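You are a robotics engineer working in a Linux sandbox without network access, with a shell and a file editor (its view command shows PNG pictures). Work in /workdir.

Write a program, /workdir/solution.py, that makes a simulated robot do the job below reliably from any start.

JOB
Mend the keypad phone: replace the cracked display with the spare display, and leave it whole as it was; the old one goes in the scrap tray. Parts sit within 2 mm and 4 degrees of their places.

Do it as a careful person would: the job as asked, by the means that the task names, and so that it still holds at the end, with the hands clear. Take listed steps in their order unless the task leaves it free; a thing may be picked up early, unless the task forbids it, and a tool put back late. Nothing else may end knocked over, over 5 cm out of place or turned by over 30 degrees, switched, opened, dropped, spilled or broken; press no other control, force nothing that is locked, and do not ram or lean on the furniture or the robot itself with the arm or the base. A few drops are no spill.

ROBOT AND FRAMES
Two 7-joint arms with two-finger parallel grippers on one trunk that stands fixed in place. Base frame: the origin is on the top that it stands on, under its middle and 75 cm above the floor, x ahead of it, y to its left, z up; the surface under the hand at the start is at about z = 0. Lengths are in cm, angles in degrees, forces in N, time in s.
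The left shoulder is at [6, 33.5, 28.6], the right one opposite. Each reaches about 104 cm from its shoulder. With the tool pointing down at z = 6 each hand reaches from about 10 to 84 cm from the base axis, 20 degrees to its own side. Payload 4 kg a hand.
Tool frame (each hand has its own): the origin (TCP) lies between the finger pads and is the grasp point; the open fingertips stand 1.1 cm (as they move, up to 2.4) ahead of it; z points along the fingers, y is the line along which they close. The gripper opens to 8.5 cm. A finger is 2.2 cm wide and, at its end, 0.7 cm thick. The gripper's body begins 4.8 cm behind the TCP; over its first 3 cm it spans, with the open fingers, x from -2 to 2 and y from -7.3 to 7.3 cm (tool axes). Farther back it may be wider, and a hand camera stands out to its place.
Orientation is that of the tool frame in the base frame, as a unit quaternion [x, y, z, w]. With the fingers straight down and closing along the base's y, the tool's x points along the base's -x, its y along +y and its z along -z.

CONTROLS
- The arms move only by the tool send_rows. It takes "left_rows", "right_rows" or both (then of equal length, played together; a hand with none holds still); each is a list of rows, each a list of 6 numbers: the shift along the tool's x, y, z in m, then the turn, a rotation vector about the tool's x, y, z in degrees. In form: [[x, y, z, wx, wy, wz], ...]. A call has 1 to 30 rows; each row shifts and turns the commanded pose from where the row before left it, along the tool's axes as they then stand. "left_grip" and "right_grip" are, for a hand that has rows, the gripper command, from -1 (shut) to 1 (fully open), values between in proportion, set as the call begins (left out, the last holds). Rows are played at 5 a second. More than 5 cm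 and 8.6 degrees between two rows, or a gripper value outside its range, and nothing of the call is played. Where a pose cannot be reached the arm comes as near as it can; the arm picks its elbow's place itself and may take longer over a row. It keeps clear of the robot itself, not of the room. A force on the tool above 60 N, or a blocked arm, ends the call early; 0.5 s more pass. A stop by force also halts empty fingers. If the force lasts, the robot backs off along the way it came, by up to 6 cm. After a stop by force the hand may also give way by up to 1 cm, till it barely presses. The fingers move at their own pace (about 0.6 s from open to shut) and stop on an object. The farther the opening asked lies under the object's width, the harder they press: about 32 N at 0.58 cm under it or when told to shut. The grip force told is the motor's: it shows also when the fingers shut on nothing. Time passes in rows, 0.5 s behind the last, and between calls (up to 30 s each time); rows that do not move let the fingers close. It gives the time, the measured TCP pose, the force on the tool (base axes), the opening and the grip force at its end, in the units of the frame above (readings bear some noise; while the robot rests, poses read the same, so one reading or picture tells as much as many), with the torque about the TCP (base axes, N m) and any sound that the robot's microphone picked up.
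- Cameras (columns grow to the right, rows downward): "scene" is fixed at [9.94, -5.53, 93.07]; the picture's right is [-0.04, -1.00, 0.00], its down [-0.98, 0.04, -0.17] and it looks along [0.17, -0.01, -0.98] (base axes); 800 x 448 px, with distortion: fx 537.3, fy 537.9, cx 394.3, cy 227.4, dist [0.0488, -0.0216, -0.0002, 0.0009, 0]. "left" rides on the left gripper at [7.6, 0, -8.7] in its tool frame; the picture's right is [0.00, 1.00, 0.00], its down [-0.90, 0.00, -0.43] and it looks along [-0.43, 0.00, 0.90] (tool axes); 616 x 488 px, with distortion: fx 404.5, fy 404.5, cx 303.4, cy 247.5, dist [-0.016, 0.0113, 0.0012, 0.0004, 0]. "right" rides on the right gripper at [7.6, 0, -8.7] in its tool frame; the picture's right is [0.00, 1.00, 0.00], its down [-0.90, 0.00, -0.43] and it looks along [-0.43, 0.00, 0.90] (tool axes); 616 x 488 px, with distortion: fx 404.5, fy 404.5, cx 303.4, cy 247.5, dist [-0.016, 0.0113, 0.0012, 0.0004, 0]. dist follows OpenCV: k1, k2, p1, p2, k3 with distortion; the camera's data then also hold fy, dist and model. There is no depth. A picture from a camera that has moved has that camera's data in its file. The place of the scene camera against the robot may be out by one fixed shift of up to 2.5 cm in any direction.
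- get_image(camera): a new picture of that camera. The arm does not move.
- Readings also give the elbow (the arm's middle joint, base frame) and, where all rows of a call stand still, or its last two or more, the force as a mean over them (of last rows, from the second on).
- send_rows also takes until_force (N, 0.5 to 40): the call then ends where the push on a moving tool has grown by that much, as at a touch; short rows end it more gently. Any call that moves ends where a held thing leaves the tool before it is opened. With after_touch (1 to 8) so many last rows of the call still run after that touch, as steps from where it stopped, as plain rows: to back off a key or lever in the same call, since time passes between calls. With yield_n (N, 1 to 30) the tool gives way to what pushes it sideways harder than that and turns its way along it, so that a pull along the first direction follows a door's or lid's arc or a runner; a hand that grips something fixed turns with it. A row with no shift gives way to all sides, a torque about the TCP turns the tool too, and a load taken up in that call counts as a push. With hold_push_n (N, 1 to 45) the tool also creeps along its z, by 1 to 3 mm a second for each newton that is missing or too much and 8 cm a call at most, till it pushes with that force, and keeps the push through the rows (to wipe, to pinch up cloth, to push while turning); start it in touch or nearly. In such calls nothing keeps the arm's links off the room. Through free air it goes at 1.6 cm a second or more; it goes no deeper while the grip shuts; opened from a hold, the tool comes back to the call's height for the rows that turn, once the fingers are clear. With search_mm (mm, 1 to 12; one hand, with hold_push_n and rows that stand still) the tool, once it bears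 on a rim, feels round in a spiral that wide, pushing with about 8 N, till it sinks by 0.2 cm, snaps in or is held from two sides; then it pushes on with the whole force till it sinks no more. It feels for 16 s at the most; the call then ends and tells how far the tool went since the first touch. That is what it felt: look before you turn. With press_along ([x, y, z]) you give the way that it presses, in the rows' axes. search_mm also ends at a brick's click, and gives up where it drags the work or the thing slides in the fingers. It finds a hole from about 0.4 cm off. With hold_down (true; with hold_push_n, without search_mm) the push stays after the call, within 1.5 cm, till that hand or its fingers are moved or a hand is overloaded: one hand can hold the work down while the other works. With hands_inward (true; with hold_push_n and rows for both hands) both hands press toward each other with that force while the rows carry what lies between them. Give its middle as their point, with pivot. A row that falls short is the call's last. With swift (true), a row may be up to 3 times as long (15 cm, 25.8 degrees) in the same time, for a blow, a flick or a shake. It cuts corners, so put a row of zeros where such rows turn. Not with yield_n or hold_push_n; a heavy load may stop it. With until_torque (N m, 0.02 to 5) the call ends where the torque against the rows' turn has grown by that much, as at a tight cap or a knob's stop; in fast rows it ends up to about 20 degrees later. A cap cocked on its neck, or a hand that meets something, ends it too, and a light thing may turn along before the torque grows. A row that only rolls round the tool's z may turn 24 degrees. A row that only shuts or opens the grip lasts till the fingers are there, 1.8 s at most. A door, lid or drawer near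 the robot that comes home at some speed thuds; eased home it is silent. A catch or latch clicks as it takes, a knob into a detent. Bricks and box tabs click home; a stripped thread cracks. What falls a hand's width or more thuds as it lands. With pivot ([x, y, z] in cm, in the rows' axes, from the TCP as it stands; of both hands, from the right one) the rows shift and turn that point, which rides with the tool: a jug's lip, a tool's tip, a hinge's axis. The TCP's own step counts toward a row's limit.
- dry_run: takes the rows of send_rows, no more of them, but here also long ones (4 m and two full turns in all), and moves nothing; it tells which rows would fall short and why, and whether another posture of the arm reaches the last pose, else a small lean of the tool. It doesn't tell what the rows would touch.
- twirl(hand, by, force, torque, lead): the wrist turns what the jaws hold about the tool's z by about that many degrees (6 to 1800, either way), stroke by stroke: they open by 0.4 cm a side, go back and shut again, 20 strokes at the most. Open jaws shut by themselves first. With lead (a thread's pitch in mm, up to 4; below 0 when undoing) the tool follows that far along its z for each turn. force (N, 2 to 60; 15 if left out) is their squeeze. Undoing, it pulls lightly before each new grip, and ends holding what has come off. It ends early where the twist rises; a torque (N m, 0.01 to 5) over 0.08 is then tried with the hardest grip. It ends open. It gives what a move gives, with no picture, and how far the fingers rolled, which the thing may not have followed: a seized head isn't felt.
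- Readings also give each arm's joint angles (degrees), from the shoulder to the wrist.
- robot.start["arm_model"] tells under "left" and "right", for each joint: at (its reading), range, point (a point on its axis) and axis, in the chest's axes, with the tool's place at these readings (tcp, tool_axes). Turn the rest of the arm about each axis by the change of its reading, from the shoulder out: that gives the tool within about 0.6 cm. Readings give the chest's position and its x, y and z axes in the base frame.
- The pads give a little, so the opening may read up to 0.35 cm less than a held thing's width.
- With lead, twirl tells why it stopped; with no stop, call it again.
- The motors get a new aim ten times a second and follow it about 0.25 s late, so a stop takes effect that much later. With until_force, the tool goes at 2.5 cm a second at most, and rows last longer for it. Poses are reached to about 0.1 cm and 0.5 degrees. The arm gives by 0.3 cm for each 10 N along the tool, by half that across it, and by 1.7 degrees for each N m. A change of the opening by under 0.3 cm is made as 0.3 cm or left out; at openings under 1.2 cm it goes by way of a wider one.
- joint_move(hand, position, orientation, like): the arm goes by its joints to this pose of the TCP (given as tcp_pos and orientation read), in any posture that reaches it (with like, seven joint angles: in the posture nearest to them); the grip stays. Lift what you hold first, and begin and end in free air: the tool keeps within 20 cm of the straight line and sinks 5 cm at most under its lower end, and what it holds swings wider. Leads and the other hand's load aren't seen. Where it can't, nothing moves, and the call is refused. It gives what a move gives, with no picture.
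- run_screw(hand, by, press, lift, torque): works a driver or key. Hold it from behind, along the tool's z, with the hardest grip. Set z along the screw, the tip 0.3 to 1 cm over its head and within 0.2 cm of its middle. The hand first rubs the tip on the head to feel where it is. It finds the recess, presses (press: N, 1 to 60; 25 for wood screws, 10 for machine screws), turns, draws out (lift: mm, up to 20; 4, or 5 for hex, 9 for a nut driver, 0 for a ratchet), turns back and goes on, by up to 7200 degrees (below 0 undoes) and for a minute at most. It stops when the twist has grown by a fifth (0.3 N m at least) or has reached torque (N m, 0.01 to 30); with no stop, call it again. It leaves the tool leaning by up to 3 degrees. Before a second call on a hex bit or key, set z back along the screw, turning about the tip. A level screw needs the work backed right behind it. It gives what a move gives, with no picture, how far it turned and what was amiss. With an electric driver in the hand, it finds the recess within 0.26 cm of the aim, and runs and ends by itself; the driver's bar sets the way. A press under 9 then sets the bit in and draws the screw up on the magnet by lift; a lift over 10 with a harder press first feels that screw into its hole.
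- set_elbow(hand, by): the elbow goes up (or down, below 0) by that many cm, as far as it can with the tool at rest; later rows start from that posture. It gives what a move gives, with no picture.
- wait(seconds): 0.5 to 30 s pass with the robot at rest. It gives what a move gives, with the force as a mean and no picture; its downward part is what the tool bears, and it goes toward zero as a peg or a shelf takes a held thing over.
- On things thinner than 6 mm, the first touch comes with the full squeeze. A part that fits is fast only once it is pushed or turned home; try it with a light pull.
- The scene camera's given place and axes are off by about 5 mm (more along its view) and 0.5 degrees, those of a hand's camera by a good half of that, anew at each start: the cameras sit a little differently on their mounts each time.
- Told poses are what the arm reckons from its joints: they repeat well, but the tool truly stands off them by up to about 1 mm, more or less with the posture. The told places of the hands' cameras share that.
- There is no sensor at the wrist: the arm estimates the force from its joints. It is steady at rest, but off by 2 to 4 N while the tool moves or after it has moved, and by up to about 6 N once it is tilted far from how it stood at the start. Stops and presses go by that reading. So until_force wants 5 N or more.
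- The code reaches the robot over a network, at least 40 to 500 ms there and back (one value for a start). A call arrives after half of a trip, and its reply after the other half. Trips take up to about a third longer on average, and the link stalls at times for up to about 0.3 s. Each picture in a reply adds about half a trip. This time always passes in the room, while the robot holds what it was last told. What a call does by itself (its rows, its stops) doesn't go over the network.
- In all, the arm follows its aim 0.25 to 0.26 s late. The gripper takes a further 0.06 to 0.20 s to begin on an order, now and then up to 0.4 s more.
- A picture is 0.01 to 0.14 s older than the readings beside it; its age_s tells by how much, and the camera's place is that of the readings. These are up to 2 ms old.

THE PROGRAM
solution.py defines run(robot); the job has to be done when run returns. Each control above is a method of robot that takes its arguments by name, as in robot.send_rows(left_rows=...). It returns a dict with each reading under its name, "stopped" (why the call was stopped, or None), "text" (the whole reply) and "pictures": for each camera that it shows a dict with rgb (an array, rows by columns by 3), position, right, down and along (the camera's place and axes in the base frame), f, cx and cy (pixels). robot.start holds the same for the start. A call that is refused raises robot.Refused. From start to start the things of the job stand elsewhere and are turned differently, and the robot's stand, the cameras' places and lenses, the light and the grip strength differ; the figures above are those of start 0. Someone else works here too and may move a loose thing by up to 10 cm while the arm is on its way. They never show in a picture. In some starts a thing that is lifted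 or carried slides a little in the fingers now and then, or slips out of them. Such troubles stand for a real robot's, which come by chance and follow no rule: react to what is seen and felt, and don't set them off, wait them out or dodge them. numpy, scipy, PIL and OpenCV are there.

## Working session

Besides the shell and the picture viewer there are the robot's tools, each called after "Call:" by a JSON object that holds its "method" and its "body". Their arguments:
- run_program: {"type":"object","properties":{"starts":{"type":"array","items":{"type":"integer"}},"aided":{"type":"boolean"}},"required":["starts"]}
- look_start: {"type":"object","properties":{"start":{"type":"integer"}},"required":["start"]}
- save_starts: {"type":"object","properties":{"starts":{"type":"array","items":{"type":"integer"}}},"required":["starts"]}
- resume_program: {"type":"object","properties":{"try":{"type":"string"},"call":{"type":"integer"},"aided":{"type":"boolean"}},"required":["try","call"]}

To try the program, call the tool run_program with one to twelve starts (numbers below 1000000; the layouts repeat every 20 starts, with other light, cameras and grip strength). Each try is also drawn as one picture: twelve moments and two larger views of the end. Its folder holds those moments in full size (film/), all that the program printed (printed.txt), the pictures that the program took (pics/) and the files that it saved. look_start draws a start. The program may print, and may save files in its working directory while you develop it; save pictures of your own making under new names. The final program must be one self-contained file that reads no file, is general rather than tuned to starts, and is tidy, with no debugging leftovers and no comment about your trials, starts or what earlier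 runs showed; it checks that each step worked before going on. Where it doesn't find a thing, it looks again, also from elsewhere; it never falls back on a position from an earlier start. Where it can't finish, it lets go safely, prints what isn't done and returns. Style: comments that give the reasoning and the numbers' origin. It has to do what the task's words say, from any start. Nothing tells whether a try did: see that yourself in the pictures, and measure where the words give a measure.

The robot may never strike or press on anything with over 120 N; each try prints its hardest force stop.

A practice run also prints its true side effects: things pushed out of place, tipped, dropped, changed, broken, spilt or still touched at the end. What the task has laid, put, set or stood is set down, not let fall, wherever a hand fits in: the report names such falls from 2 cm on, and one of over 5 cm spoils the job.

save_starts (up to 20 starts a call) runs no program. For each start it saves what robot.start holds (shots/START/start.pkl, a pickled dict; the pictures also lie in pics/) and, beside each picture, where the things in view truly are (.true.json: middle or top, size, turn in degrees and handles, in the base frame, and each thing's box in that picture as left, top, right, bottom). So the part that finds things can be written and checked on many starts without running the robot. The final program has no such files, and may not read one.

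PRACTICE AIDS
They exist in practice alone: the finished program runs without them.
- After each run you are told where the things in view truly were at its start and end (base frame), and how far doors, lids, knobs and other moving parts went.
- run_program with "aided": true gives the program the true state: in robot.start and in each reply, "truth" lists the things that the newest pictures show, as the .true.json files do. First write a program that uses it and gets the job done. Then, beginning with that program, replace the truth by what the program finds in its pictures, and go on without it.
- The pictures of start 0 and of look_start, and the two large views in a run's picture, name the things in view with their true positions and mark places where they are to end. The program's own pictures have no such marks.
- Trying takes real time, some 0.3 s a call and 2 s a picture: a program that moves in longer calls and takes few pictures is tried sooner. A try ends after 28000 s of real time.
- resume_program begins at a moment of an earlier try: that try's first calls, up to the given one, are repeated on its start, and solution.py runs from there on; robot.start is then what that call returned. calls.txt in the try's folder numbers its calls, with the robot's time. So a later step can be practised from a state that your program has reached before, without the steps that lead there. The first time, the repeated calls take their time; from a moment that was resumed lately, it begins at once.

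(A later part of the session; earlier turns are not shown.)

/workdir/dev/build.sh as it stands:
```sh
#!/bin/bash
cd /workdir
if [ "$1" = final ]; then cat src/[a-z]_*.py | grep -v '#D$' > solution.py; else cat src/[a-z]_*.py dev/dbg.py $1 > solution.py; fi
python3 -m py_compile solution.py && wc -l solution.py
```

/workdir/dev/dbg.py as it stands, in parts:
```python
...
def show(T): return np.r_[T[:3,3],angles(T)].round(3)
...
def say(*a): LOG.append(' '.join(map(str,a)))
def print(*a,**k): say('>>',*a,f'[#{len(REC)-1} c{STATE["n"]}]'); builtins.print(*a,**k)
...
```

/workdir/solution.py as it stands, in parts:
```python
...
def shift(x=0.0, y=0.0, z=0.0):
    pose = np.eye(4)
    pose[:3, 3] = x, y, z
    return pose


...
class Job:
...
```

Call:
{"method": "run_program", "body": {"starts": [134,135,136,137,138,139,140,141,142,143,144,145], "aided": false}}

```text
start 134: the program ran to its end; ended at 305 s after 188 calls; force stops 0; side effects: none; picture: runs/037_start134/film.png
truly, at the start (base frame, cm): spare display middle [22.2, 7.4, 1.3], turned -97.0 degrees; keypad middle [26.2, -5.0, 2.3], turned -90.0 degrees; display bezel middle [31.3, -5.0, 2.2], turned -90.0 degrees; phone cover middle [28.8, -5.0, 2.2], turned -90.0 degrees; cracked display middle [31.5, -5.0, 2.2], turned -90.0 degrees; scrap top [21.9, -22.9, 0.4], turned -100.0 degrees; leaflet middle [56.2, -8.4, 13.3], turned -91.0 degrees; parts mat middle [28.2, 11.2, 0.6], turned -97.0 degrees; keypad phone middle [28.8, -5.0, 1.5], turned -90.0 degrees; scrap tray middle [21.9, -22.9, 1.1], turned -100.0 degrees
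truly, at the end (base frame, cm): spare display middle [31.4, -5.0, 2.2], turned -90.0 degrees; keypad middle [26.2, -5.0, 2.3], turned -90.0 degrees; display bezel middle [31.2, -5.0, 2.2], turned -90.0 degrees; phone cover middle [28.8, -5.0, 2.2], turned -90.0 degrees; cracked display middle [22.0, -22.9, 0.6], turned -127.0 degrees; scrap top [21.9, -22.9, 0.4], turned -100.0 degrees; parts mat middle [28.2, 11.2, 0.6], turned -97.0 degrees; keypad phone middle [28.8, -5.0, 1.5], turned -90.0 degrees; leaflet middle [56.2, -8.4, 13.3], turned -91.0 degrees; scrap tray middle [21.9, -22.9, 1.1], turned -100.0 degrees
The phone is whole again with the spare display, and the cracked one is in the scrap tray.

start 135: the program ran to its end; ended at 275 s after 205 calls; force stops 0; side effects: none; picture: runs/037_start135/film.png
truly, at the start (base frame, cm): spare display middle [25.1, 12.0, 1.3], turned -95.0 degrees; keypad middle [26.2, -5.0, 2.3], turned -90.0 degrees; display bezel middle [31.3, -5.0, 2.2], turned -90.0 degrees; phone cover middle [28.8, -5.0, 2.2], turned -90.0 degrees; cracked display middle [31.5, -5.0, 2.2], turned -90.0 degrees; scrap top [35.6, -27.4, 0.4], turned -114.0 degrees; leaflet middle [57.2, -15.4, 13.3], turned -85.0 degrees; scrap tray middle [35.6, -27.4, 1.1], turned -114.0 degrees; parts mat middle [31.0, 16.0, 0.6], turned -95.0 degrees; keypad phone middle [28.8, -5.0, 1.5], turned -90.0 degrees
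truly, at the end (base frame, cm): spare display middle [31.5, -5.0, 2.2], turned -90.0 degrees; keypad middle [26.3, -5.0, 2.3], turned -90.0 degrees; display bezel middle [31.3, -5.0, 2.2], turned -90.0 degrees; phone cover middle [28.8, -5.0, 2.2], turned -90.0 degrees; cracked display middle [35.7, -27.6, 0.6], turned -122.0 degrees; scrap top [35.6, -27.4, 0.4], turned -114.0 degrees; parts mat middle [31.0, 16.0, 0.6], turned -95.0 degrees; keypad phone middle [28.8, -5.0, 1.5], turned -90.0 degrees; leaflet middle [57.2, -15.4, 13.3], turned -85.0 degrees
fit the cover: the cover needs a new grip
The phone is whole again with the spare display, and the cracked one is in the scrap tray.

start 136: the program ran to its end; ended at 366 s after 244 calls; force stops 0; side effects: none; picture: runs/037_start136/film.png
truly, at the start (base frame, cm): spare display middle [28.6, 11.5, 1.3], turned -90.0 degrees; keypad middle [26.2, -5.0, 2.3], turned -90.0 degrees; display bezel middle [31.3, -5.0, 2.2], turned -90.0 degrees; phone cover middle [28.8, -5.0, 2.2], turned -90.0 degrees; cracked display middle [31.5, -5.0, 2.2], turned -90.0 degrees; scrap top [33.6, -24.5, 0.4], turned -101.0 degrees; scrap tray middle [33.6, -24.5, 1.1], turned -101.0 degrees; leaflet middle [59.6, -14.0, 13.3], turned -93.0 degrees; parts mat middle [34.1, 15.9, 0.6], turned -90.0 degrees; keypad phone middle [28.8, -5.0, 1.5], turned -90.0 degrees
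truly, at the end (base frame, cm): spare display middle [31.5, -5.0, 2.2], turned -90.0 degrees; keypad middle [26.3, -5.0, 2.3], turned -90.0 degrees; display bezel middle [31.3, -5.0, 2.2], turned -90.0 degrees; phone cover middle [28.8, -5.0, 2.2], turned -90.0 degrees; cracked display middle [33.8, -24.6, 0.6], turned -122.0 degrees; scrap top [33.6, -24.5, 0.4], turned -101.0 degrees; parts mat middle [34.2, 16.0, 0.6], turned -90.0 degrees; keypad phone middle [28.8, -5.0, 1.5], turned -90.0 degrees; leaflet middle [59.6, -14.0, 13.3], turned -93.0 degrees; scrap tray middle [33.6, -24.5, 1.1], turned -101.0 degrees
put the cracked display in the scrap tray: the cracked display slipped out of the fingers
fit the spare display: the spare display slipped out of the fingers
fit the spare display: the spare display needs a new grip
fit the keypad: the keypad slipped out of the fingers
The phone is whole again with the spare display, and the cracked one is in the scrap tray.

start 137: the program ran to its end; ended at 254 s after 193 calls; force stops 0; side effects: none; picture: runs/037_start137/film.png
truly, at the start (base frame, cm): spare display middle [27.2, 11.0, 1.3], turned -106.0 degrees; keypad middle [26.2, -5.0, 2.3], turned -90.0 degrees; display bezel middle [31.3, -5.0, 2.2], turned -90.0 degrees; phone cover middle [28.8, -5.0, 2.2], turned -90.0 degrees; cracked display middle [31.5, -5.0, 2.2], turned -90.0 degrees; scrap top [23.2, -27.5, 0.4], turned -69.0 degrees; parts mat middle [33.7, 13.9, 0.6], turned -106.0 degrees; leaflet middle [58.1, -10.1, 13.3], turned -87.0 degrees; scrap tray middle [23.2, -27.5, 1.1], turned -69.0 degrees; keypad phone middle [28.8, -5.0, 1.5], turned -90.0 degrees; shield can middle [44.5, 47.2, 1.2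], turned -90.0 degrees
truly, at the end (base frame, cm): spare display middle [31.5, -5.0, 2.2], turned -90.0 degrees; keypad middle [26.2, -5.0, 2.3], turned -90.0 degrees; display bezel middle [31.2, -5.0, 2.2], turned -90.0 degrees; phone cover middle [28.8, -5.0, 2.2], turned -90.0 degrees; cracked display middle [23.3, -27.5, 0.6], turned -127.0 degrees; scrap top [23.2, -27.5, 0.4], turned -69.0 degrees; parts mat middle [33.7, 13.9, 0.6], turned -106.0 degrees; keypad phone middle [28.8, -5.0, 1.5], turned -90.0 degrees; leaflet middle [58.1, -10.1, 13.3], turned -87.0 degrees
The phone is whole again with the spare display, and the cracked one is in the scrap tray.

start 138: the program ran to its end; ended at 260 s after 194 calls; force stops 0; side effects: none; picture: runs/037_start138/film.png
truly, at the start (base frame, cm): spare display middle [21.6, 10.6, 1.3], turned -81.0 degrees; keypad middle [26.2, -5.0, 2.3], turned -90.0 degrees; display bezel middle [31.3, -5.0, 2.2], turned -90.0 degrees; phone cover middle [28.8, -5.0, 2.2], turned -90.0 degrees; cracked display middle [31.5, -5.0, 2.2], turned -90.0 degrees; scrap top [21.8, -25.4, 0.4], turned -72.0 degrees; leaflet middle [57.6, 0.2, 13.3], turned -85.0 degrees; keypad phone middle [28.8, -5.0, 1.5], turned -90.0 degrees; parts mat middle [26.3, 15.9, 0.6], turned -81.0 degrees
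truly, at the end (base frame, cm): spare display middle [31.5, -5.0, 2.2], turned -90.0 degrees; keypad middle [26.2, -5.0, 2.3], turned -90.0 degrees; display bezel middle [31.3, -5.0, 2.2], turned -90.0 degrees; phone cover middle [28.8, -5.0, 2.2], turned -90.0 degrees; cracked display middle [21.9, -25.5, 0.6], turned -128.0 degrees; scrap top [21.8, -25.5, 0.4], turned -72.0 degrees; parts mat middle [26.3, 15.9, 0.6], turned -81.0 degrees; keypad phone middle [28.8, -5.0, 1.5], turned -90.0 degrees; leaflet middle [57.6, 0.2, 13.3], turned -85.0 degrees
The phone is whole again with the spare display, and the cracked one is in the scrap tray.

start 139: the program ran to its end; ended at 290 s after 209 calls; force stops 0; side effects: none; picture: runs/037_start139/film.png
truly, at the start (base frame, cm): spare display middle [19.6, 8.9, 1.3], turned -123.0 degrees; keypad middle [26.2, -10.0, 2.3], turned -90.0 degrees; display bezel middle [31.3, -10.0, 2.2], turned -90.0 degrees; phone cover middle [28.8, -10.0, 2.2], turned -90.0 degrees; cracked display middle [31.5, -10.0, 2.2], turned -90.0 degrees; scrap top [32.0, -31.3, 0.4], turned -126.0 degrees; leaflet middle [56.4, -1.6, 13.3], turned -90.0 degrees; scrap tray middle [32.0, -31.3, 1.1], turned -126.0 degrees; keypad phone middle [28.8, -10.0, 1.5], turned -90.0 degrees; parts mat middle [26.6, 9.6, 0.6], turned -123.0 degrees
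truly, at the end (base frame, cm): spare display middle [31.5, -10.0, 2.2], turned -90.0 degrees; keypad middle [26.3, -10.0, 2.3], turned -90.0 degrees; display bezel middle [31.3, -10.0, 2.2], turned -90.0 degrees; phone cover middle [28.8, -10.0, 2.2], turned -90.0 degrees; cracked display middle [32.1, -31.5, 0.6], turned -124.0 degrees; scrap top [32.0, -31.3, 0.4], turned -126.0 degrees; parts mat middle [26.6, 9.6, 0.6], turned -123.0 degrees; keypad phone middle [28.8, -10.0, 1.5], turned -90.0 degrees; leaflet middle [56.4, -1.6, 13.3], turned -90.0 degrees; scrap tray middle [32.0, -31.3, 1.1], turned -126.0 degrees; shield can middle [44.5, 42.2, 1.2], turned -90.0 degrees
fit the spare display: the spare display is not down on its seat
The phone is whole again with the spare display, and the cracked one is in the scrap tray.

start 140: the program ran to its end; ended at 279 s after 228 calls; force stops 0; side effects: none; picture: runs/037_start140/film.png
truly, at the start (base frame, cm): spare display middle [26.5, 11.3, 1.3], turned -86.0 degrees; keypad middle [26.2, -5.0, 2.3], turned -90.0 degrees; display bezel middle [31.3, -5.0, 2.2], turned -90.0 degrees; phone cover middle [28.8, -5.0, 2.2], turned -90.0 degrees; cracked display middle [31.5, -5.0, 2.2], turned -90.0 degrees; scrap top [27.6, -21.6, 0.4], turned -90.0 degrees; leaflet middle [57.3, -4.9, 13.3], turned -97.0 degrees; scrap tray middle [27.6, -21.6, 1.1], turned -90.0 degrees; parts mat middle [31.6, 16.2, 0.6], turned -86.0 degrees
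truly, at the end (base frame, cm): spare display middle [31.5, -5.0, 2.2], turned -90.0 degrees; keypad middle [26.3, -5.0, 2.3], turned -90.0 degrees; display bezel middle [31.3, -5.0, 2.2], turned -90.0 degrees; phone cover middle [28.8, -5.0, 2.2], turned -90.0 degrees; cracked display middle [28.6, -20.7, 0.6], turned -131.0 degrees; scrap top [27.6, -21.6, 0.4], turned -90.0 degrees; parts mat middle [31.6, 16.2, 0.6], turned -86.0 degrees; keypad phone middle [28.8, -5.0, 1.5], turned -90.0 degrees; leaflet middle [57.3, -4.9, 13.3], turned -97.0 degrees; scrap tray middle [27.6, -21.6, 1.1], turned -90.0 degrees
put the cracked display in the scrap tray: the cracked display slipped out of the fingers
put the cracked display in the scrap tray: the cracked display slipped out of the fingers
put the cracked display in the scrap tray: the cracked display slipped out of the fingers
fit the bezel: the bezel slipped out of the fingers
The phone is whole again with the spare display, and the cracked one is in the scrap tray.

start 141: the program ran to its end; ended at 272 s after 196 calls; force stops 0; side effects: none; picture: runs/037_start141/film.png
truly, at the start (base frame, cm): spare display middle [21.8, 12.2, 1.3], turned -85.0 degrees; keypad middle [26.2, -5.0, 2.3], turned -90.0 degrees; display bezel middle [31.3, -5.0, 2.2], turned -90.0 degrees; phone cover middle [28.8, -5.0, 2.2], turned -90.0 degrees; cracked display middle [31.5, -5.0, 2.2], turned -90.0 degrees; scrap top [25.2, -22.2, 0.4], turned -66.0 degrees; leaflet middle [55.9, -4.3, 13.3], turned -85.0 degrees; parts mat middle [26.9, 17.1, 0.6], turned -85.0 degrees; keypad phone middle [28.8, -5.0, 1.5], turned -90.0 degrees; scrap tray middle [25.2, -22.2, 1.1], turned -66.0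 degrees
truly, at the end (base frame, cm): spare display middle [31.5, -5.0, 2.2], turned -90.0 degrees; keypad middle [26.3, -5.1, 2.3], turned -90.0 degrees; display bezel middle [31.3, -5.0, 2.2], turned -90.0 degrees; phone cover middle [28.8, -5.0, 2.2], turned -90.0 degrees; cracked display middle [25.3, -22.3, 0.6], turned -126.0 degrees; scrap top [25.2, -22.2, 0.4], turned -66.0 degrees; parts mat middle [26.9, 17.1, 0.6], turned -85.0 degrees; keypad phone middle [28.8, -5.0, 1.5], turned -90.0 degrees; leaflet middle [55.9, -4.3, 13.3], turned -85.0 degrees; scrap tray middle [25.2, -22.2, 1.1], turned -66.0 degrees
The phone is whole again with the spare display, and the cracked one is in the scrap tray.

start 142: the program ran to its end; ended at 235 s after 183 calls; force stops 0; side effects: none; picture: runs/037_start142/film.png
truly, at the start (base frame, cm): spare display middle [33.1, 9.1, 1.3], turned -69.0 degrees; keypad middle [26.2, -5.0, 2.3], turned -90.0 degrees; display bezel middle [31.3, -5.0, 2.2], turned -90.0 degrees; phone cover middle [28.8, -5.0, 2.2], turned -90.0 degrees; cracked display middle [31.5, -5.0, 2.2], turned -90.0 degrees; scrap top [23.1, -17.0, 0.4], turned -87.0 degrees; parts mat middle [36.6, 15.3, 0.6], turned -69.0 degrees; leaflet middle [60.5, -11.3, 13.3], turned -91.0 degrees; keypad phone middle [28.8, -5.0, 1.5], turned -90.0 degrees; scrap tray middle [23.1, -17.0, 1.1], turned -87.0 degrees
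truly, at the end (base frame, cm): spare display middle [31.5, -5.0, 2.2], turned -90.0 degrees; keypad middle [26.3, -5.1, 2.4], turned -90.0 degrees; display bezel middle [31.3, -5.0, 2.2], turned -90.0 degrees; phone cover middle [28.8, -5.0, 2.2], turned -90.0 degrees; cracked display middle [23.1, -17.0, 0.6], turned -125.0 degrees; scrap top [23.1, -17.0, 0.4], turned -87.0 degrees; parts mat middle [36.6, 15.3, 0.6], turned -69.0 degrees; keypad phone middle [28.8, -5.0, 1.5], turned -90.0 degrees; scrap tray middle [23.1, -17.0, 1.1], turned -87.0 degrees; leaflet middle [60.5, -11.3, 13.3], turned -91.0 degrees
The phone is whole again with the spare display, and the cracked one is in the scrap tray.

start 143: the program ran to its end; ended at 218 s after 183 calls; force stops 0; side effects: none; picture: runs/037_start143/film.png
truly, at the start (base frame, cm): spare display middle [24.4, 11.6, 1.3], turned -93.0 degrees; keypad middle [26.2, -5.0, 2.3], turned -90.0 degrees; display bezel middle [31.3, -5.0, 2.2], turned -90.0 degrees; phone cover middle [28.8, -5.0, 2.2], turned -90.0 degrees; cracked display middle [31.5, -5.0, 2.2], turned -90.0 degrees; scrap top [17.2, -18.3, 0.4], turned -65.0 degrees; leaflet middle [55.1, -7.4, 13.3], turned -90.0 degrees; parts mat middle [30.1, 15.8, 0.6], turned -93.0 degrees; keypad phone middle [28.8, -5.0, 1.5], turned -90.0 degrees; scrap tray middle [17.2, -18.3, 1.1], turned -65.0 degrees
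truly, at the end (base frame, cm): spare display middle [31.5, -5.0, 2.2], turned -90.0 degrees; keypad middle [26.3, -5.0, 2.3], turned -90.0 degrees; display bezel middle [31.3, -5.0, 2.2], turned -90.0 degrees; phone cover middle [28.8, -5.0, 2.2], turned -90.0 degrees; cracked display middle [17.2, -18.4, 0.6], turned -129.0 degrees; scrap top [17.2, -18.3, 0.4], turned -65.0 degrees; parts mat middle [30.1, 15.8, 0.6], turned -93.0 degrees; keypad phone middle [28.8, -5.0, 1.5], turned -90.0 degrees; leaflet middle [55.1, -7.4, 13.3], turned -90.0 degrees; scrap tray middle [17.2, -18.3, 1.1], turned -65.0 degrees
The phone is whole again with the spare display, and the cracked one is in the scrap tray.

start 144: the program ran to its end; ended at 270 s after 190 calls; force stops 0; side effects: none; picture: runs/037_start144/film.png
truly, at the start (base frame, cm): spare display middle [19.0, 9.1, 1.3], turned -90.0 degrees; keypad middle [26.2, -5.0, 2.3], turned -90.0 degrees; display bezel middle [31.3, -5.0, 2.2], turned -90.0 degrees; phone cover middle [28.8, -5.0, 2.2], turned -90.0 degrees; cracked display middle [31.5, -5.0, 2.2], turned -90.0 degrees; scrap top [21.2, -19.0, 0.4], turned -103.0 degrees; leaflet middle [57.6, 1.8, 13.3], turned -90.0 degrees; parts mat middle [24.5, 13.6, 0.6], turned -90.0 degrees; keypad phone middle [28.8, -5.0, 1.5], turned -90.0 degrees
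truly, at the end (base frame, cm): spare display middle [31.6, -5.0, 2.2], turned -90.0 degrees; keypad middle [26.3, -5.0, 2.3], turned -90.0 degrees; display bezel middle [31.3, -5.0, 2.2], turned -90.0 degrees; phone cover middle [28.8, -5.0, 2.2], turned -90.0 degrees; cracked display middle [21.4, -19.1, 0.6], turned -127.0 degrees; scrap top [21.2, -19.0, 0.4], turned -103.0 degrees; parts mat middle [24.5, 13.6, 0.6], turned -90.0 degrees; keypad phone middle [28.8, -5.0, 1.5], turned -90.0 degrees; leaflet middle [57.6, 1.8, 13.3], turned -90.0 degrees; scrap tray middle [21.2, -19.0, 1.1], turned -103.0 degrees
The phone is whole again with the spare display, and the cracked one is in the scrap tray.

start 145: the program ran to its end; ended at 358 s after 224 calls; force stops 0; side effects: none; picture: runs/037_start145/film.png
truly, at the start (base frame, cm): spare display middle [20.8, 6.7, 1.3], turned -73.0 degrees; keypad middle [26.2, -5.0, 2.3], turned -90.0 degrees; display bezel middle [31.3, -5.0, 2.2], turned -90.0 degrees; phone cover middle [28.8, -5.0, 2.2], turned -90.0 degrees; cracked display middle [31.5, -5.0, 2.2], turned -90.0 degrees; scrap top [36.4, -19.7, 0.4], turned -91.0 degrees; leaflet middle [55.9, -7.6, 13.3], turned -88.0 degrees; parts mat middle [24.8, 12.6, 0.6], turned -73.0 degrees; keypad phone middle [28.8, -5.0, 1.5], turned -90.0 degrees; scrap tray middle [36.4, -19.7, 1.1], turned -91.0 degrees
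truly, at the end (base frame, cm): spare display middle [31.5, -5.0, 2.2], turned -90.0 degrees; keypad middle [26.2, -5.0, 2.3], turned -90.0 degrees; display bezel middle [31.3, -5.0, 2.2], turned -90.0 degrees; phone cover middle [28.8, -5.0, 2.2], turned -90.0 degrees; cracked display middle [36.5, -19.8, 0.6], turned -120.0 degrees; scrap top [36.4, -19.7, 0.4], turned -91.0 degrees; parts mat middle [24.8, 12.6, 0.6], turned -73.0 degrees; keypad phone middle [28.8, -5.0, 1.5], turned -90.0 degrees; leaflet middle [55.9, -7.6, 13.3], turned -88.0 degrees; scrap tray middle [36.4, -19.7, 1.1], turned -91.0 degrees
take off the bezel: the bezel slipped out of the fingers
fit the keypad: the fingers closed badly on the keypad
The phone is whole again with the spare display, and the cracked one is in the scrap tray.
```

```bash
cd /workdir; python3 dev/endcheck.py 037
```

```text
start134 cover dz [ 0.2  0.4 -0.1  0.2] keypad dz [0.1 0.  0.1 0.1] keypad dxy [ 0.1 -0. ] 0.79
start135 cover dz [-0.   0.3 -0.1  0.2] keypad dz [0.1 0.1 0.1 0.1] keypad dxy [ 0.2 -0. ] 0.78
start136 cover dz [0.1 0.3 0.  0.2] keypad dz [ 0.1  0.1 -0.1 -0.1] keypad dxy [ 0.3 -0.2] 0.73
start137 cover dz [ 0.2  0.3 -0.   0.1] keypad dz [0.1 0.1 0.2 0.2] keypad dxy [ 0.  -0.1] 0.75
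start138 cover dz [-0.2 -0.2 -0.2 -0.2] keypad dz [-0.  -0.1 -0.1 -0.2] keypad dxy [0.  0.1] 0.76
start139 cover dz [0.5 0.7 0.1 0.3] keypad dz [0.2 0.1 0.2 0.1] keypad dxy [ 0.3 -0. ] 0.72
start140 cover dz [0.3 0.2 0.3 0.1] keypad dz [0.2 0.2 0.1 0.2] keypad dxy [ 0.2 -0.2] 0.8
start141 cover dz [-0.8 -0.2 -0.8 -0.1] keypad dz [0.1 0.2 0.1 0.2] keypad dxy [-0.4  0. ] 0.85
start142 cover dz [0.3 0.2 0.3 0.2] keypad dz [0.2 0.1 0.3 0.2] keypad dxy [ 0.1 -0. ] 0.74
start143 cover dz [0.2 0.3 0.2 0.3] keypad dz [0.3 0.4 0.2 0.2] keypad dxy [ 0.1 -0.1] 0.73
start144 cover dz [-0.1  0.  -0.1  0.1] keypad dz [-0.  0. -0.  0.] keypad dxy [-0.1  0.1] 0.71
start145 cover dz [-0.1 -0.1  0.2  0.2] keypad dz [0.2 0.2 0.2 0.2] keypad dxy [-0.3 -0.3] 0.79
```

```bash
cd /workdir; cp solution.py dev/final_036.py; md5sum solution.py; cat > /tmp/xmove.py <<'E'

# ---- experiment: beliefs are put off by up to 10 cm, as if someone had moved the thing
_rng=None
def _off():
    a=_rng.uniform(0,2*np.pi); r=_rng.uniform(5,10); return shift(r*np.cos(a),r*np.sin(a))
_gr=Job.get_ready
def _get_ready(self):
    global _rng
    first=self.phone is None
    _gr(self)
    if first:
        _rng=np.random.default_rng(int(abs(self.tray[0,3])*1000))
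        self.mode=_rng.integers(3)
        if self.mode==0:
            o=_off(); self.mat=o@self.mat; self.spare.pose=o@self.spare.pose; say('XX mat off',show(o))
        if self.mode==1:
            o=_off(); self.tray=o@self.tray; say('XX tray off',show(o))
        print('mode',self.mode)
Job.get_ready=_get_ready
_pi=Job.put_in
def _put_in(self,part):
    if self.mode and part.state=='stowed' and not hasattr(part,'xx'):
        part.xx=1; o=_off(); part.pose=o@part.pose; say('XX',part.name,'off',show(o))
    _pi(self,part)
Job.put_in=_put_in
_pk=Job.pick
def _pick(self,part):
    _pk(self,part)
    if self.mode==2 and part is self.cracked and not hasattr(part,'xx'):
        part.xx=1; o=_off(); self.tray=o@self.tray; say('XX tray off late',show(o))
Job.pick=_pick
E
dev/build.sh /tmp/xmove.py
```

```text
ee872031dd4dc9c311b6e5e062d9fa65  solution.py
1331 solution.py
```

Call:
{"method": "run_program", "body": {"starts": [146,147,148,149,150,151,152,153,154], "aided": true}}

```text
start 146: the program ran to its end; ended at 285 s after 208 calls; force stops 0; side effects: none; picture: runs/038_start146/film.png
truly, at the start (base frame, cm): spare display middle [20.4, 11.8, 1.3], turned -115.0 degrees; keypad middle [21.2, -5.0, 2.3], turned -90.0 degrees; display bezel middle [26.3, -5.0, 2.2], turned -90.0 degrees; phone cover middle [23.8, -5.0, 2.2], turned -90.0 degrees; cracked display middle [26.5, -5.0, 2.2], turned -90.0 degrees; scrap top [23.3, -16.3, 0.4], turned 104.0 degrees; leaflet middle [53.6, -1.7, 13.3], turned -86.0 degrees; parts mat middle [27.3, 13.5, 0.6], turned -115.0 degrees; keypad phone middle [23.8, -5.0, 1.5], turned -90.0 degrees; scrap tray middle [23.3, -16.3, 1.1], turned 104.0 degrees
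truly, at the end (base frame, cm): spare display middle [26.5, -5.0, 2.2], turned -90.0 degrees; keypad middle [21.3, -5.0, 2.3], turned -90.0 degrees; display bezel middle [26.3, -5.0, 2.2], turned -90.0 degrees; phone cover middle [23.8, -5.0, 2.2], turned -90.0 degrees; cracked display middle [23.2, -16.4, 0.6], turned -125.0 degrees; scrap top [23.3, -16.3, 0.4], turned 104.0 degrees; parts mat middle [27.3, 13.5, 0.6], turned -115.0 degrees; keypad phone middle [23.8, -5.0, 1.5], turned -90.0 degrees; leaflet middle [53.6, -1.7, 13.3], turned -86.0 degrees; scrap tray middle [23.3, -16.3, 1.1], turned 104.0 degrees
mode 1
The phone is whole again with the spare display, and the cracked one is in the scrap tray.
END calls 208 pictures 64 t 284.9

start 147: the program ran to its end; ended at 271 s after 203 calls; force stops 0; side effects: none; picture: runs/038_start147/film.png
truly, at the start (base frame, cm): spare display middle [25.3, 6.3, 1.3], turned -92.0 degrees; keypad middle [26.2, -5.0, 2.3], turned -90.0 degrees; display bezel middle [31.3, -5.0, 2.2], turned -90.0 degrees; phone cover middle [28.8, -5.0, 2.2], turned -90.0 degrees; cracked display middle [31.5, -5.0, 2.2], turned -90.0 degrees; scrap top [21.5, -19.6, 0.4], turned -55.0 degrees; leaflet middle [56.7, -7.2, 13.3], turned -84.0 degrees; parts mat middle [30.9, 10.7, 0.6], turned -92.0 degrees; scrap tray middle [21.5, -19.6, 1.1], turned -55.0 degrees; keypad phone middle [28.8, -5.0, 1.5], turned -90.0 degrees
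truly, at the end (base frame, cm): spare display middle [31.5, -5.0, 2.2], turned -90.0 degrees; keypad middle [26.2, -5.0, 2.3], turned -90.0 degrees; display bezel middle [31.2, -5.0, 2.2], turned -90.0 degrees; phone cover middle [28.8, -5.0, 2.2], turned -90.0 degrees; cracked display middle [21.6, -19.6, 0.6], turned -127.0 degrees; scrap top [21.5, -19.6, 0.4], turned -55.0 degrees; parts mat middle [30.9, 10.7, 0.6], turned -92.0 degrees; keypad phone middle [28.8, -5.0, 1.5], turned -90.0 degrees; leaflet middle [56.7, -7.2, 13.3], turned -84.0 degrees; scrap tray middle [21.5, -19.6, 1.1], turned -55.0 degrees
mode 1
The phone is whole again with the spare display, and the cracked one is in the scrap tray.
END calls 203 pictures 62 t 271.2

start 148: the program ran to its end; ended at 376 s after 225 calls; force stops 0; side effects: none; picture: runs/038_start148/film.png
truly, at the start (base frame, cm): spare display middle [11.8, 9.7, 1.3], turned -101.0 degrees; keypad middle [21.2, -5.0, 2.3], turned -90.0 degrees; display bezel middle [26.3, -5.0, 2.2], turned -90.0 degrees; phone cover middle [23.8, -5.0, 2.2], turned -90.0 degrees; cracked display middle [26.5, -5.0, 2.2], turned -90.0 degrees; scrap top [28.4, -26.2, 0.4], turned -70.0 degrees; leaflet middle [52.8, 0.1, 13.3], turned -90.0 degrees; keypad phone middle [23.8, -5.0, 1.5], turned -90.0 degrees; scrap tray middle [28.4, -26.2, 1.1], turned -70.0 degrees; parts mat middle [18.1, 13.1, 0.6], turned -101.0 degrees
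truly, at the end (base frame, cm): spare display middle [26.5, -5.0, 2.2], turned -90.0 degrees; keypad middle [21.2, -5.0, 2.3], turned -90.0 degrees; display bezel middle [26.2, -5.0, 2.2], turned -90.0 degrees; phone cover middle [23.8, -5.0, 2.2], turned -90.0 degrees; cracked display middle [28.5, -26.3, 0.6], turned -125.0 degrees; scrap top [28.4, -26.2, 0.4], turned -70.0 degrees; parts mat middle [18.1, 13.1, 0.6], turned -101.0 degrees; leaflet middle [52.8, 0.1, 13.3], turned -90.0 degrees; keypad phone middle [23.8, -5.0, 1.5], turned -90.0 degrees
mode 0
take off the keypad: the keypad slipped out of the fingers
take off the keypad: the place for the keypad was not as expected
The phone is whole again with the spare display, and the cracked one is in the scrap tray.
END calls 225 pictures 66 t 375.5

start 149: the program ran to its end; ended at 180 s after 159 calls; force stops 0; side effects: none; picture: runs/038_start149/film.png
truly, at the start (base frame, cm): spare display middle [19.7, 5.2, 1.3], turned -86.0 degrees; keypad middle [26.2, -5.0, 2.3], turned -90.0 degrees; display bezel middle [31.3, -5.0, 2.2], turned -90.0 degrees; phone cover middle [28.8, -5.0, 2.2], turned -90.0 degrees; cracked display middle [31.5, -5.0, 2.2], turned -90.0 degrees; scrap top [22.9, -24.6, 0.4], turned -97.0 degrees; leaflet middle [55.3, -13.6, 13.3], turned -93.0 degrees; keypad phone middle [28.8, -5.0, 1.5], turned -90.0 degrees; parts mat middle [24.9, 10.0, 0.6], turned -86.0 degrees; scrap tray middle [22.9, -24.6, 1.1], turned -97.0 degrees
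truly, at the end (base frame, cm): spare display middle [19.7, 5.2, 1.3], turned -86.0 degrees; keypad middle [29.9, 3.7, 1.4], turned -86.0 degrees; display bezel middle [29.2, 9.3, 1.2], turned -87.0 degrees; phone cover middle [27.7, 15.4, 1.4], turned -86.0 degrees; cracked display middle [16.6, -7.7, 0.2], turned -69.0 degrees; scrap top [22.9, -24.6, 0.4], turned -97.0 degrees; parts mat middle [24.9, 10.0, 0.6], turned -86.0 degrees; keypad phone middle [28.8, -5.0, 1.5], turned -90.0 degrees; leaflet middle [55.3, -13.6, 13.3], turned -93.0 degrees; scrap tray middle [22.9, -24.6, 1.1], turned -97.0 degrees
mode 2
take off the bezel: the bezel slipped out of the fingers
put the cracked display in the scrap tray: the hand ended 2.0 cm and 3 degrees short of its aim
put the cracked display in the scrap tray: the cracked display slipped out of the fingers
put the cracked display in the scrap tray: the hand ended 2.1 cm and 1 degrees short of its aim
put the cracked display in the scrap tray: the hand ended 2.1 cm and 1 degrees short of its aim
put the cracked display in the scrap tray: the hand ended 2.1 cm and 1 degrees short of its aim
put the cracked display in the scrap tray: the hand ended 2.1 cm and 1 degrees short of its aim
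put the cracked display in the scrap tray: the hand ended 2.1 cm and 1 degrees short of its aim
put the cracked display in the scrap tray: the hand ended 2.1 cm and 1 degrees short of its aim
put the cracked display in the scrap tray: the hand ended 2.1 cm and 1 degrees short of its aim
put the cracked display in the scrap tray: the hand ended 2.1 cm and 1 degrees short of its aim
put the cracked display in the scrap tray: the hand ended 2.1 cm and 1 degrees short of its aim
put the cracked display in the scrap tray: the hand ended 2.1 cm and 1 degrees short of its aim
Not done: gave up trying to put the cracked display in the scrap tray.
Not in the phone: spare display, bezel, keypad, cover
The cracked display is not in the scrap tray.
END calls 159 pictures 31 t 179.6

start 150: the program ran to its end; ended at 449 s after 262 calls; force stops 0; side effects: none; picture: runs/038_start150/film.png
truly, at the start (base frame, cm): spare display middle [19.6, 14.8, 1.3], turned -121.0 degrees; keypad middle [26.2, -5.0, 2.3], turned -90.0 degrees; display bezel middle [31.3, -5.0, 2.2], turned -90.0 degrees; phone cover middle [28.8, -5.0, 2.2], turned -90.0 degrees; cracked display middle [31.5, -5.0, 2.2], turned -90.0 degrees; scrap top [34.1, -21.2, 0.4], turned -109.0 degrees; leaflet middle [57.2, -12.4, 13.3], turned -94.0 degrees; scrap tray middle [34.1, -21.2, 1.1], turned -109.0 degrees; keypad phone middle [28.8, -5.0, 1.5], turned -90.0 degrees; parts mat middle [26.6, 15.8, 0.6], turned -121.0 degrees
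truly, at the end (base frame, cm): spare display middle [31.5, -5.0, 2.2], turned -90.0 degrees; keypad middle [26.3, -5.0, 2.3], turned -90.0 degrees; display bezel middle [31.3, -5.0, 2.2], turned -90.0 degrees; phone cover middle [28.8, -5.0, 2.2], turned -90.0 degrees; cracked display middle [34.2, -21.3, 0.6], turned -121.0 degrees; scrap top [34.1, -21.2, 0.4], turned -109.0 degrees; parts mat middle [26.6, 15.8, 0.6], turned -121.0 degrees; keypad phone middle [28.8, -5.0, 1.5], turned -90.0 degrees; leaflet middle [57.2, -12.4, 13.3], turned -94.0 degrees; scrap tray middle [34.1, -21.2, 1.1], turned -109.0 degrees
mode 1
fit the bezel: the bezel slipped out of the fingers
fit the cover: the cover slipped out of the fingers
The phone is whole again with the spare display, and the cracked one is in the scrap tray.
END calls 262 pictures 79 t 449.2

start 151: the program ran to its end; ended at 347 s after 223 calls; force stops 0; side effects: none; picture: runs/038_start151/film.png
truly, at the start (base frame, cm): spare display middle [17.6, 5.0, 1.3], turned -103.0 degrees; keypad middle [21.2, -10.0, 2.3], turned -90.0 degrees; display bezel middle [26.3, -10.0, 2.2], turned -90.0 degrees; phone cover middle [23.8, -10.0, 2.2], turned -90.0 degrees; cracked display middle [26.5, -10.0, 2.2], turned -90.0 degrees; scrap top [27.2, -23.9, 0.4], turned -115.0 degrees; leaflet middle [51.9, -1.1, 13.3], turned -91.0 degrees; scrap tray middle [27.2, -23.9, 1.1], turned -115.0 degrees
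truly, at the end (base frame, cm): spare display middle [26.5, -10.0, 2.2], turned -90.0 degrees; keypad middle [21.3, -10.0, 2.3], turned -90.0 degrees; display bezel middle [26.3, -10.0, 2.2], turned -90.0 degrees; phone cover middle [23.8, -10.0, 2.2], turned -90.0 degrees; cracked display middle [27.3, -24.0, 0.6], turned -125.0 degrees; scrap top [27.2, -23.9, 0.4], turned -115.0 degrees; parts mat middle [23.9, 8.2, 0.6], turned -103.0 degrees; leaflet middle [51.9, -1.1, 13.3], turned -91.0 degrees; keypad phone middle [23.8, -10.0, 1.5], turned -90.0 degrees; shield can middle [39.5, 42.2, 1.2], turned -90.0 degrees; scrap tray middle [27.2, -23.9, 1.1], turned -115.0 degrees
mode 1
take off the keypad: the fingers closed badly on the keypad
The phone is whole again with the spare display, and the cracked one is in the scrap tray.
END calls 223 pictures 67 t 347.2

start 152: the program ran to its end; ended at 317 s after 201 calls; force stops 0; side effects: none; picture: runs/038_start152/film.png
truly, at the start (base frame, cm): spare display middle [24.3, 8.2, 1.3], turned -78.0 degrees; keypad middle [26.2, -5.0, 2.3], turned -90.0 degrees; display bezel middle [31.3, -5.0, 2.2], turned -90.0 degrees; phone cover middle [28.8, -5.0, 2.2], turned -90.0 degrees; cracked display middle [31.5, -5.0, 2.2], turned -90.0 degrees; scrap top [24.2, -19.3, 0.4], turned -115.0 degrees; leaflet middle [56.2, -7.3, 13.3], turned -87.0 degrees; parts mat middle [28.7, 13.8, 0.6], turned -78.0 degrees; keypad phone middle [28.8, -5.0, 1.5], turned -90.0 degrees; scrap tray middle [24.2, -19.3, 1.1], turned -115.0 degrees; shield can middle [44.5, 47.2, 1.2], turned -90.0 degrees
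truly, at the end (base frame, cm): spare display middle [31.5, -5.0, 2.2], turned -90.0 degrees; keypad middle [26.2, -5.0, 2.3], turned -90.0 degrees; display bezel middle [31.2, -5.0, 2.2], turned -90.0 degrees; phone cover middle [28.8, -5.0, 2.2], turned -90.0 degrees; cracked display middle [24.3, -19.4, 0.6], turned -126.0 degrees; scrap top [24.2, -19.3, 0.4], turned -115.0 degrees; parts mat middle [28.7, 13.8, 0.6], turned -78.0 degrees; keypad phone middle [28.8, -5.0, 1.5], turned -90.0 degrees; leaflet middle [56.2, -7.3, 13.3], turned -87.0 degrees; scrap tray middle [24.2, -19.3, 1.1], turned -115.0 degrees
mode 1
The phone is whole again with the spare display, and the cracked one is in the scrap tray.
END calls 201 pictures 60 t 316.9

start 153: the program ran to its end; ended at 245 s after 210 calls; force stops 0; side effects: none; picture: runs/038_start153/film.png
truly, at the start (base frame, cm): spare display middle [15.1, 6.7, 1.3], turned -70.0 degrees; keypad middle [21.2, -5.0, 2.3], turned -90.0 degrees; display bezel middle [26.3, -5.0, 2.2], turned -90.0 degrees; phone cover middle [23.8, -5.0, 2.2], turned -90.0 degrees; cracked display middle [26.5, -5.0, 2.2], turned -90.0 degrees; scrap top [13.5, -17.5, 0.4], turned -80.0 degrees; leaflet middle [52.7, -0.7, 13.3], turned -92.0 degrees; keypad phone middle [23.8, -5.0, 1.5], turned -90.0 degrees; scrap tray middle [13.5, -17.5, 1.1], turned -80.0 degrees
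truly, at the end (base frame, cm): spare display middle [26.5, -5.0, 2.2], turned -90.0 degrees; keypad middle [21.2, -5.0, 2.3], turned -90.0 degrees; display bezel middle [26.2, -5.0, 2.2], turned -90.0 degrees; phone cover middle [23.8, -5.0, 2.2], turned -90.0 degrees; cracked display middle [13.6, -17.6, 0.6], turned -131.0 degrees; scrap top [13.5, -17.6, 0.4], turned -80.0 degrees; parts mat middle [18.7, 12.7, 0.6], turned -70.0 degrees; keypad phone middle [23.8, -5.0, 1.5], turned -90.0 degrees; leaflet middle [52.7, -0.7, 13.3], turned -92.0 degrees; scrap tray middle [13.5, -17.6, 1.1], turned -80.0 degrees
mode 0
fit the cover: the cover needs a new grip
The phone is whole again with the spare display, and the cracked one is in the scrap tray.
END calls 210 pictures 61 t 244.9

start 154: the program ran to its end; ended at 297 s after 235 calls; force stops 0; side effects: none; picture: runs/038_start154/film.png
truly, at the start (base frame, cm): spare display middle [22.2, 7.4, 1.3], turned -97.0 degrees; keypad middle [26.2, -5.0, 2.3], turned -90.0 degrees; display bezel middle [31.3, -5.0, 2.2], turned -90.0 degrees; phone cover middle [28.8, -5.0, 2.2], turned -90.0 degrees; cracked display middle [31.5, -5.0, 2.2], turned -90.0 degrees; scrap top [21.9, -22.9, 0.4], turned -100.0 degrees; leaflet middle [56.2, -8.4, 13.3], turned -91.0 degrees; scrap tray middle [21.9, -22.9, 1.1], turned -100.0 degrees; keypad phone middle [28.8, -5.0, 1.5], turned -90.0 degrees; parts mat middle [28.2, 11.2, 0.6], turned -97.0 degrees
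truly, at the end (base frame, cm): spare display middle [31.5, -5.0, 2.2], turned -90.0 degrees; keypad middle [26.2, -5.0, 2.3], turned -90.0 degrees; display bezel middle [31.2, -5.0, 2.2], turned -90.0 degrees; phone cover middle [28.8, -5.0, 2.2], turned -90.0 degrees; cracked display middle [21.9, -22.9, 0.6], turned -127.0 degrees; scrap top [21.9, -22.9, 0.4], turned -100.0 degrees; parts mat middle [28.2, 11.2, 0.6], turned -97.0 degrees; keypad phone middle [28.8, -5.0, 1.5], turned -90.0 degrees; leaflet middle [56.2, -8.4, 13.3], turned -91.0 degrees; scrap tray middle [21.9, -22.9, 1.1], turned -100.0 degrees
mode 2
fit the spare display: the spare display slipped out of the fingers
The phone is whole again with the spare display, and the cracked one is in the scrap tray.
END calls 235 pictures 72 t 297.4
```

```bash
cd /workdir; grep -n "STEP put the cracked" runs/038_start149/log.txt | head -3; awk '/STEP put the cracked/{f=1} f' runs/038_start149/log.txt | cut -c1-230 | head -60; tail -12 runs/038_start149/log.txt | cut -c1-200
```

```text
133:STEP put the cracked display in the scrap tray [call 98 t 120.1]
160:STEP put the cracked display in the scrap tray [call 115 t 140.8]
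162:STEP put the cracked display in the scrap tray [call 117 t 142.9]
STEP put the cracked display in the scrap tray [call 98 t 120.1]
      mv [-0.001 -0.024 -3.797  0.153  0.245 -0.011] err [-0.002  0.03  -0.012  0.229  0.007  0.115] [ 0.1 -1.  -0.7] 
      mv [  6.8   -33.542   0.01   -0.298  -0.344   3.517] err [ 0.081  0.017  0.001 -0.344  0.229 -0.115] [-0.3 -0.6 -0.1] 
    #27 c101 TRAY ['0.98/1.00', '0.48/0.83', '0.31/1.00']
      mv [-0.044  0.001 -0.     0.103 -0.069  0.034] err [-0.009  0.01  -0.029 -0.     0.344 -0.115] [-0.5 -1.2 -0.8] 
    #28 c103 TRAY ['0.98/1.00', '0.53/0.77', '0.14/1.00']
  area in tray 0.0
      mv [-6.754 19.526  3.841 -0.    -0.103  0.22 ] err [-0.031 -0.013 -0.013  0.344 -0.001  0.273] [ 1.1 -0.9 -0.8] 
    #29 c105 DISPLAY ['0.95/1.00', '0.95/1.00', '0.94/1.00']
  located cracked display [31.489 -4.984  2.349  0.038  0.215 -0.07 ] TRUE [31.5, -5.0, 2.2] 0 t0
    #29 c105 PHONE ['0.97/1.00', '0.97/1.00', '0.97/1.00']
  on phone [-0.025  0.016  0.001  0.004  0.166  0.018] phone [28.834 -4.996  1.93   0.034  0.049 -0.088]
  first heights [ 0.007  0.008 -0.005 -0.005]
      mv [ 0.06   0.019  1.432 -0.103  0.    -0.197] err [-0.061  0.014  0.049  0.115  0.115  0.388] [-1.3  0.1  0.6] 
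      mv [ 0.018 -0.004  0.905 -0.034 -0.034 -0.116] err [-0.061 -0.036 -0.041  0.229  0.114  0.388] [ 0.  -0.8 -0.3] 
  at grip 0 0 0.0 [-0.061 -0.036 -0.041  0.229  0.114  0.388] False [ 0.  -0.8 -0.3]
  gripped 3.6 18.6 [ 1.1 -1.4  3.9]
      mv [ 0.001 -0.001 -1.     0.     0.     0.   ] err [-0.063  0.015  0.031  0.16  -0.035 -0.301] [-0.8 -1.9  0.1] 
      mv [-0.044  0.009 -0.584  0.112 -0.024 -0.211] err [ 0.03  -0.05  -0.044 -0.    -0.     0.   ] [-0.5 -1.5 -0.3] 
    #30 c111 DISPLAY ['0.94/0.99', '0.94/0.99', '0.94/0.99']
  hold [-0.106 -0.001 -0.143  0.027  0.169 -0.143] 3.6  TRUE [31.4, -5.0, 3.6] 0 t0
XX tray off late [-8.146 -2.665  0.     0.     0.     0.   ]
      mv [ 16.776 -22.313   0.164  -0.133  -0.07   40.875] err [ 0.149  1.934  0.103 -0.179  0.1   -2.839] [-1.  -0.8 -1. ] 
      mv [-0.053 -1.939 -0.109  0.179 -0.1    2.839] err [ 0.138  1.983  0.103 -0.179  0.1   -2.947] [-1.  -0.9 -1. ] 
      mv [-0.036 -1.987 -0.109  0.179 -0.1    2.947] err [ 0.138  1.983  0.103 -0.179  0.1   -2.947] [-1.  -0.8 -1. ] 
      mv [-0.036 -1.987 -0.109  0.179 -0.1    2.947] err [ 0.145  1.991  0.103 -0.179  0.1   -2.947] [-1.1 -0.8 -1. ] 
>> put the cracked display in the scrap tray: the hand ended 2.0 cm and 3 degrees short of its aim [#30 c115]
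STEP put the cracked display in the scrap tray [call 115 t 140.8]
>> put the cracked display in the scrap tray: the cracked display slipped out of the fingers [#30 c117]
STEP put the cracked display in the scrap tray [call 117 t 142.9]
      mv [-0.032 -0.035 -4.774  0.    -0.     0.   ] err [-0.024  0.035 -0.056  0.103 -0.125 -0.114] [ 0.4 -1.9 -0.4] 
      mv [ -3.589 -24.481   0.331  -0.493   0.379 -10.749] err [-0.109  2.024  0.041 -0.229  0.     1.031] [ 0.4 -0.6 -0.4] 
      mv [ 0.073 -2.026 -0.049  0.229 -0.    -1.031] err [-0.109  2.044 -0.009 -0.115  0.     1.031] [ 0.1 -0.1 -0.5] 
      mv [ 0.072 -2.046  0.005  0.115 -0.    -1.031] err [-0.099  2.074 -0.029 -0.115  0.     1.031] [ 0.1 -0.1 -0.5] 
      mv [ 0.062 -2.076  0.025  0.115 -0.    -1.031] err [-0.099  2.074 -0.019 -0.115  0.     1.031] [ 0.1 -0.1 -0.5] 
>> put the cracked display in the scrap tray: the hand ended 2.1 cm and 1 degrees short of its aim [#30 c122]
STEP take off the bezel [call 122 t 148.2]
STEP put the cracked display in the scrap tray [call 122 t 148.2]
      mv [ 0.062 -2.076  0.015  0.115 -0.    -1.031] err [-0.099  2.074 -0.019 -0.115  0.     1.031] [ 0.1 -0.1 -0.5] 
      mv [ 0.062 -2.076  0.015  0.115 -0.    -1.031] err [-0.099  2.074 -0.019 -0.115  0.     1.031] [ 0.1 -0.1 -0.5] 
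      mv [ 0.062 -2.076  0.015  0.115 -0.    -1.031] err [-0.099  2.074 -0.019 -0.115  0.     1.031] [ 0.  -0.1 -0.4] 
      mv [ 0.062 -2.076  0.015  0.115 -0.    -1.031] err [-0.099  2.074 -0.019 -0.115  0.     1.031] [ 0.1  0.  -0.5] 
>> put the cracked display in the scrap tray: the hand ended 2.1 cm and 1 degrees short of its aim [#30 c126]
STEP put the cracked display in the scrap tray [call 126 t 151.4]
      mv [ 0.062 -2.076  0.015  0.115 -0.    -1.031] err [-0.099  2.074 -0.019 -0.115  0.     1.031] [ 0.1  0.  -0.4] 
      mv [ 0.062 -2.076  0.015  0.115 -0.    -1.031] err [-0.099  2.074 -0.019 -0.115  0.     1.031] [ 0.   0.  -0.5] 
      mv [ 0.062 -2.076  0.015  0.115 -0.    -1.031] err [-0.099  2.074 -0.019 -0.115  0.     1.031] [ 0.   0.  -0.5] 
      mv [ 0.062 -2.076  0.015  0.115 -0.    -1.031] err [-0.099  2.074 -0.019 -0.115  0.     1.031] [ 0.   0.  -0.5] 
>> put the cracked display in the scrap tray: the hand ended 2.1 cm and 1 degrees short of its aim [#30 c130]
STEP put the cracked display in the scrap tray [call 130 t 154.6]
      mv [ 0.062 -2.076  0.015  0.115 -0.    -1.031] err [-0.099  2.074 -0.019 -0.115  0.     1.031] [ 0.   0.  -0.5] 
      mv [ 0.062 -2.076  0.015  0.115 -0.    -1.031] err [-0.099  2.074 -0.019 -0.115  0.     1.031] [ 0.  -0.1 -0.5] 
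      mv [ 0.062 -2.076  0.015  0.115 -0.    -1.031] err [-0.099  2.074 -0.019 -0.115  0.     1.031] [ 0.   0.  -0.4] 
      mv [ 0.062 -2.076  0.015  0.115 -0.    -1.031] err [-0.099  2.074 -0.019 -0.115  0.     1.031] [ 0.1 -0.1 -0.5] 
>> put the cracked display in the scrap tray: the hand ended 2.1 cm and 1 degrees short of its aim [#30 c134]
STEP take off the bezel [call 134 t 157.8]
STEP put the cracked display in the scrap tray [call 134 t 157.8]
      mv [ 0.062 -2.076  0.015  0.115 -0.    -1.031] err [-0.099  2.074 -0.019 -0.115  0.     1.031] [ 0.   0.  -0.5] 
      mv [ 0.062 -2.076  0.015  0.115 -0.    -1.031] err [-0.099  2.074 -0.019 -0.115  0.     1.031] [ 0.1  0.  -0.5] 
      mv [ 0.062 -2.076  0.015  0.115 -0.    -1.031] err [-0.099  2.074 -0.019 -0.115  0.     1.031] [ 0.  -0.1 -0.5] 
      mv [ 0.062 -2.076  0.015  0.115 -0.    -1.031] err [-0.099  2.074 -0.019 -0.115  0.     1.031] [ 0.1  0.  -0.5] 
>> put the cracked display in the scrap tray: the hand ended 2.1 cm and 1 degrees short of its aim [#30 c154]
STEP put the cracked display in the scrap tray [call 154 t 173.6]
      mv [ 0.062 -2.076  0.015  0.115 -0.    -1.031] err [-0.099  2.074 -0.019 -0.115  0.     1.031] [ 0.  -0.1 -0.5] 
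      mv [ 0.062 -2.076  0.015  0.115 -0.    -1.031] err [-0.099  2.074 -0.019 -0.115  0.     1.031] [ 0.1 -0.1 -0.5] 
      mv [ 0.062 -2.076  0.015  0.115 -0.    -1.031] err [-0.099  2.074 -0.019 -0.115  0.     1.031] [ 0.1 -0.1 -0.5] 
      mv [ 0.062 -2.076  0.015  0.115 -0.    -1.031] err [-0.099  2.074 -0.019 -0.115  0.     1.031] [ 0.1  0.  -0.5] 
>> put the cracked display in the scrap tray: the hand ended 2.1 cm and 1 degrees short of its aim [#30 c158]
      mv [-12.746  34.78  -17.571   0.115  -0.     -1.031] err [ 0.13   0.02   0.02   0.229 -0.344  0.229] [-1.3 -0.3 -1.3] 
>> Not done: gave up trying to put the cracked display in the scrap tray. [#30 c159]
>> Not in the phone: spare display, bezel, keypad, cover [#30 c159]
>> The cracked display is not in the scrap tray. [#30 c159]
```

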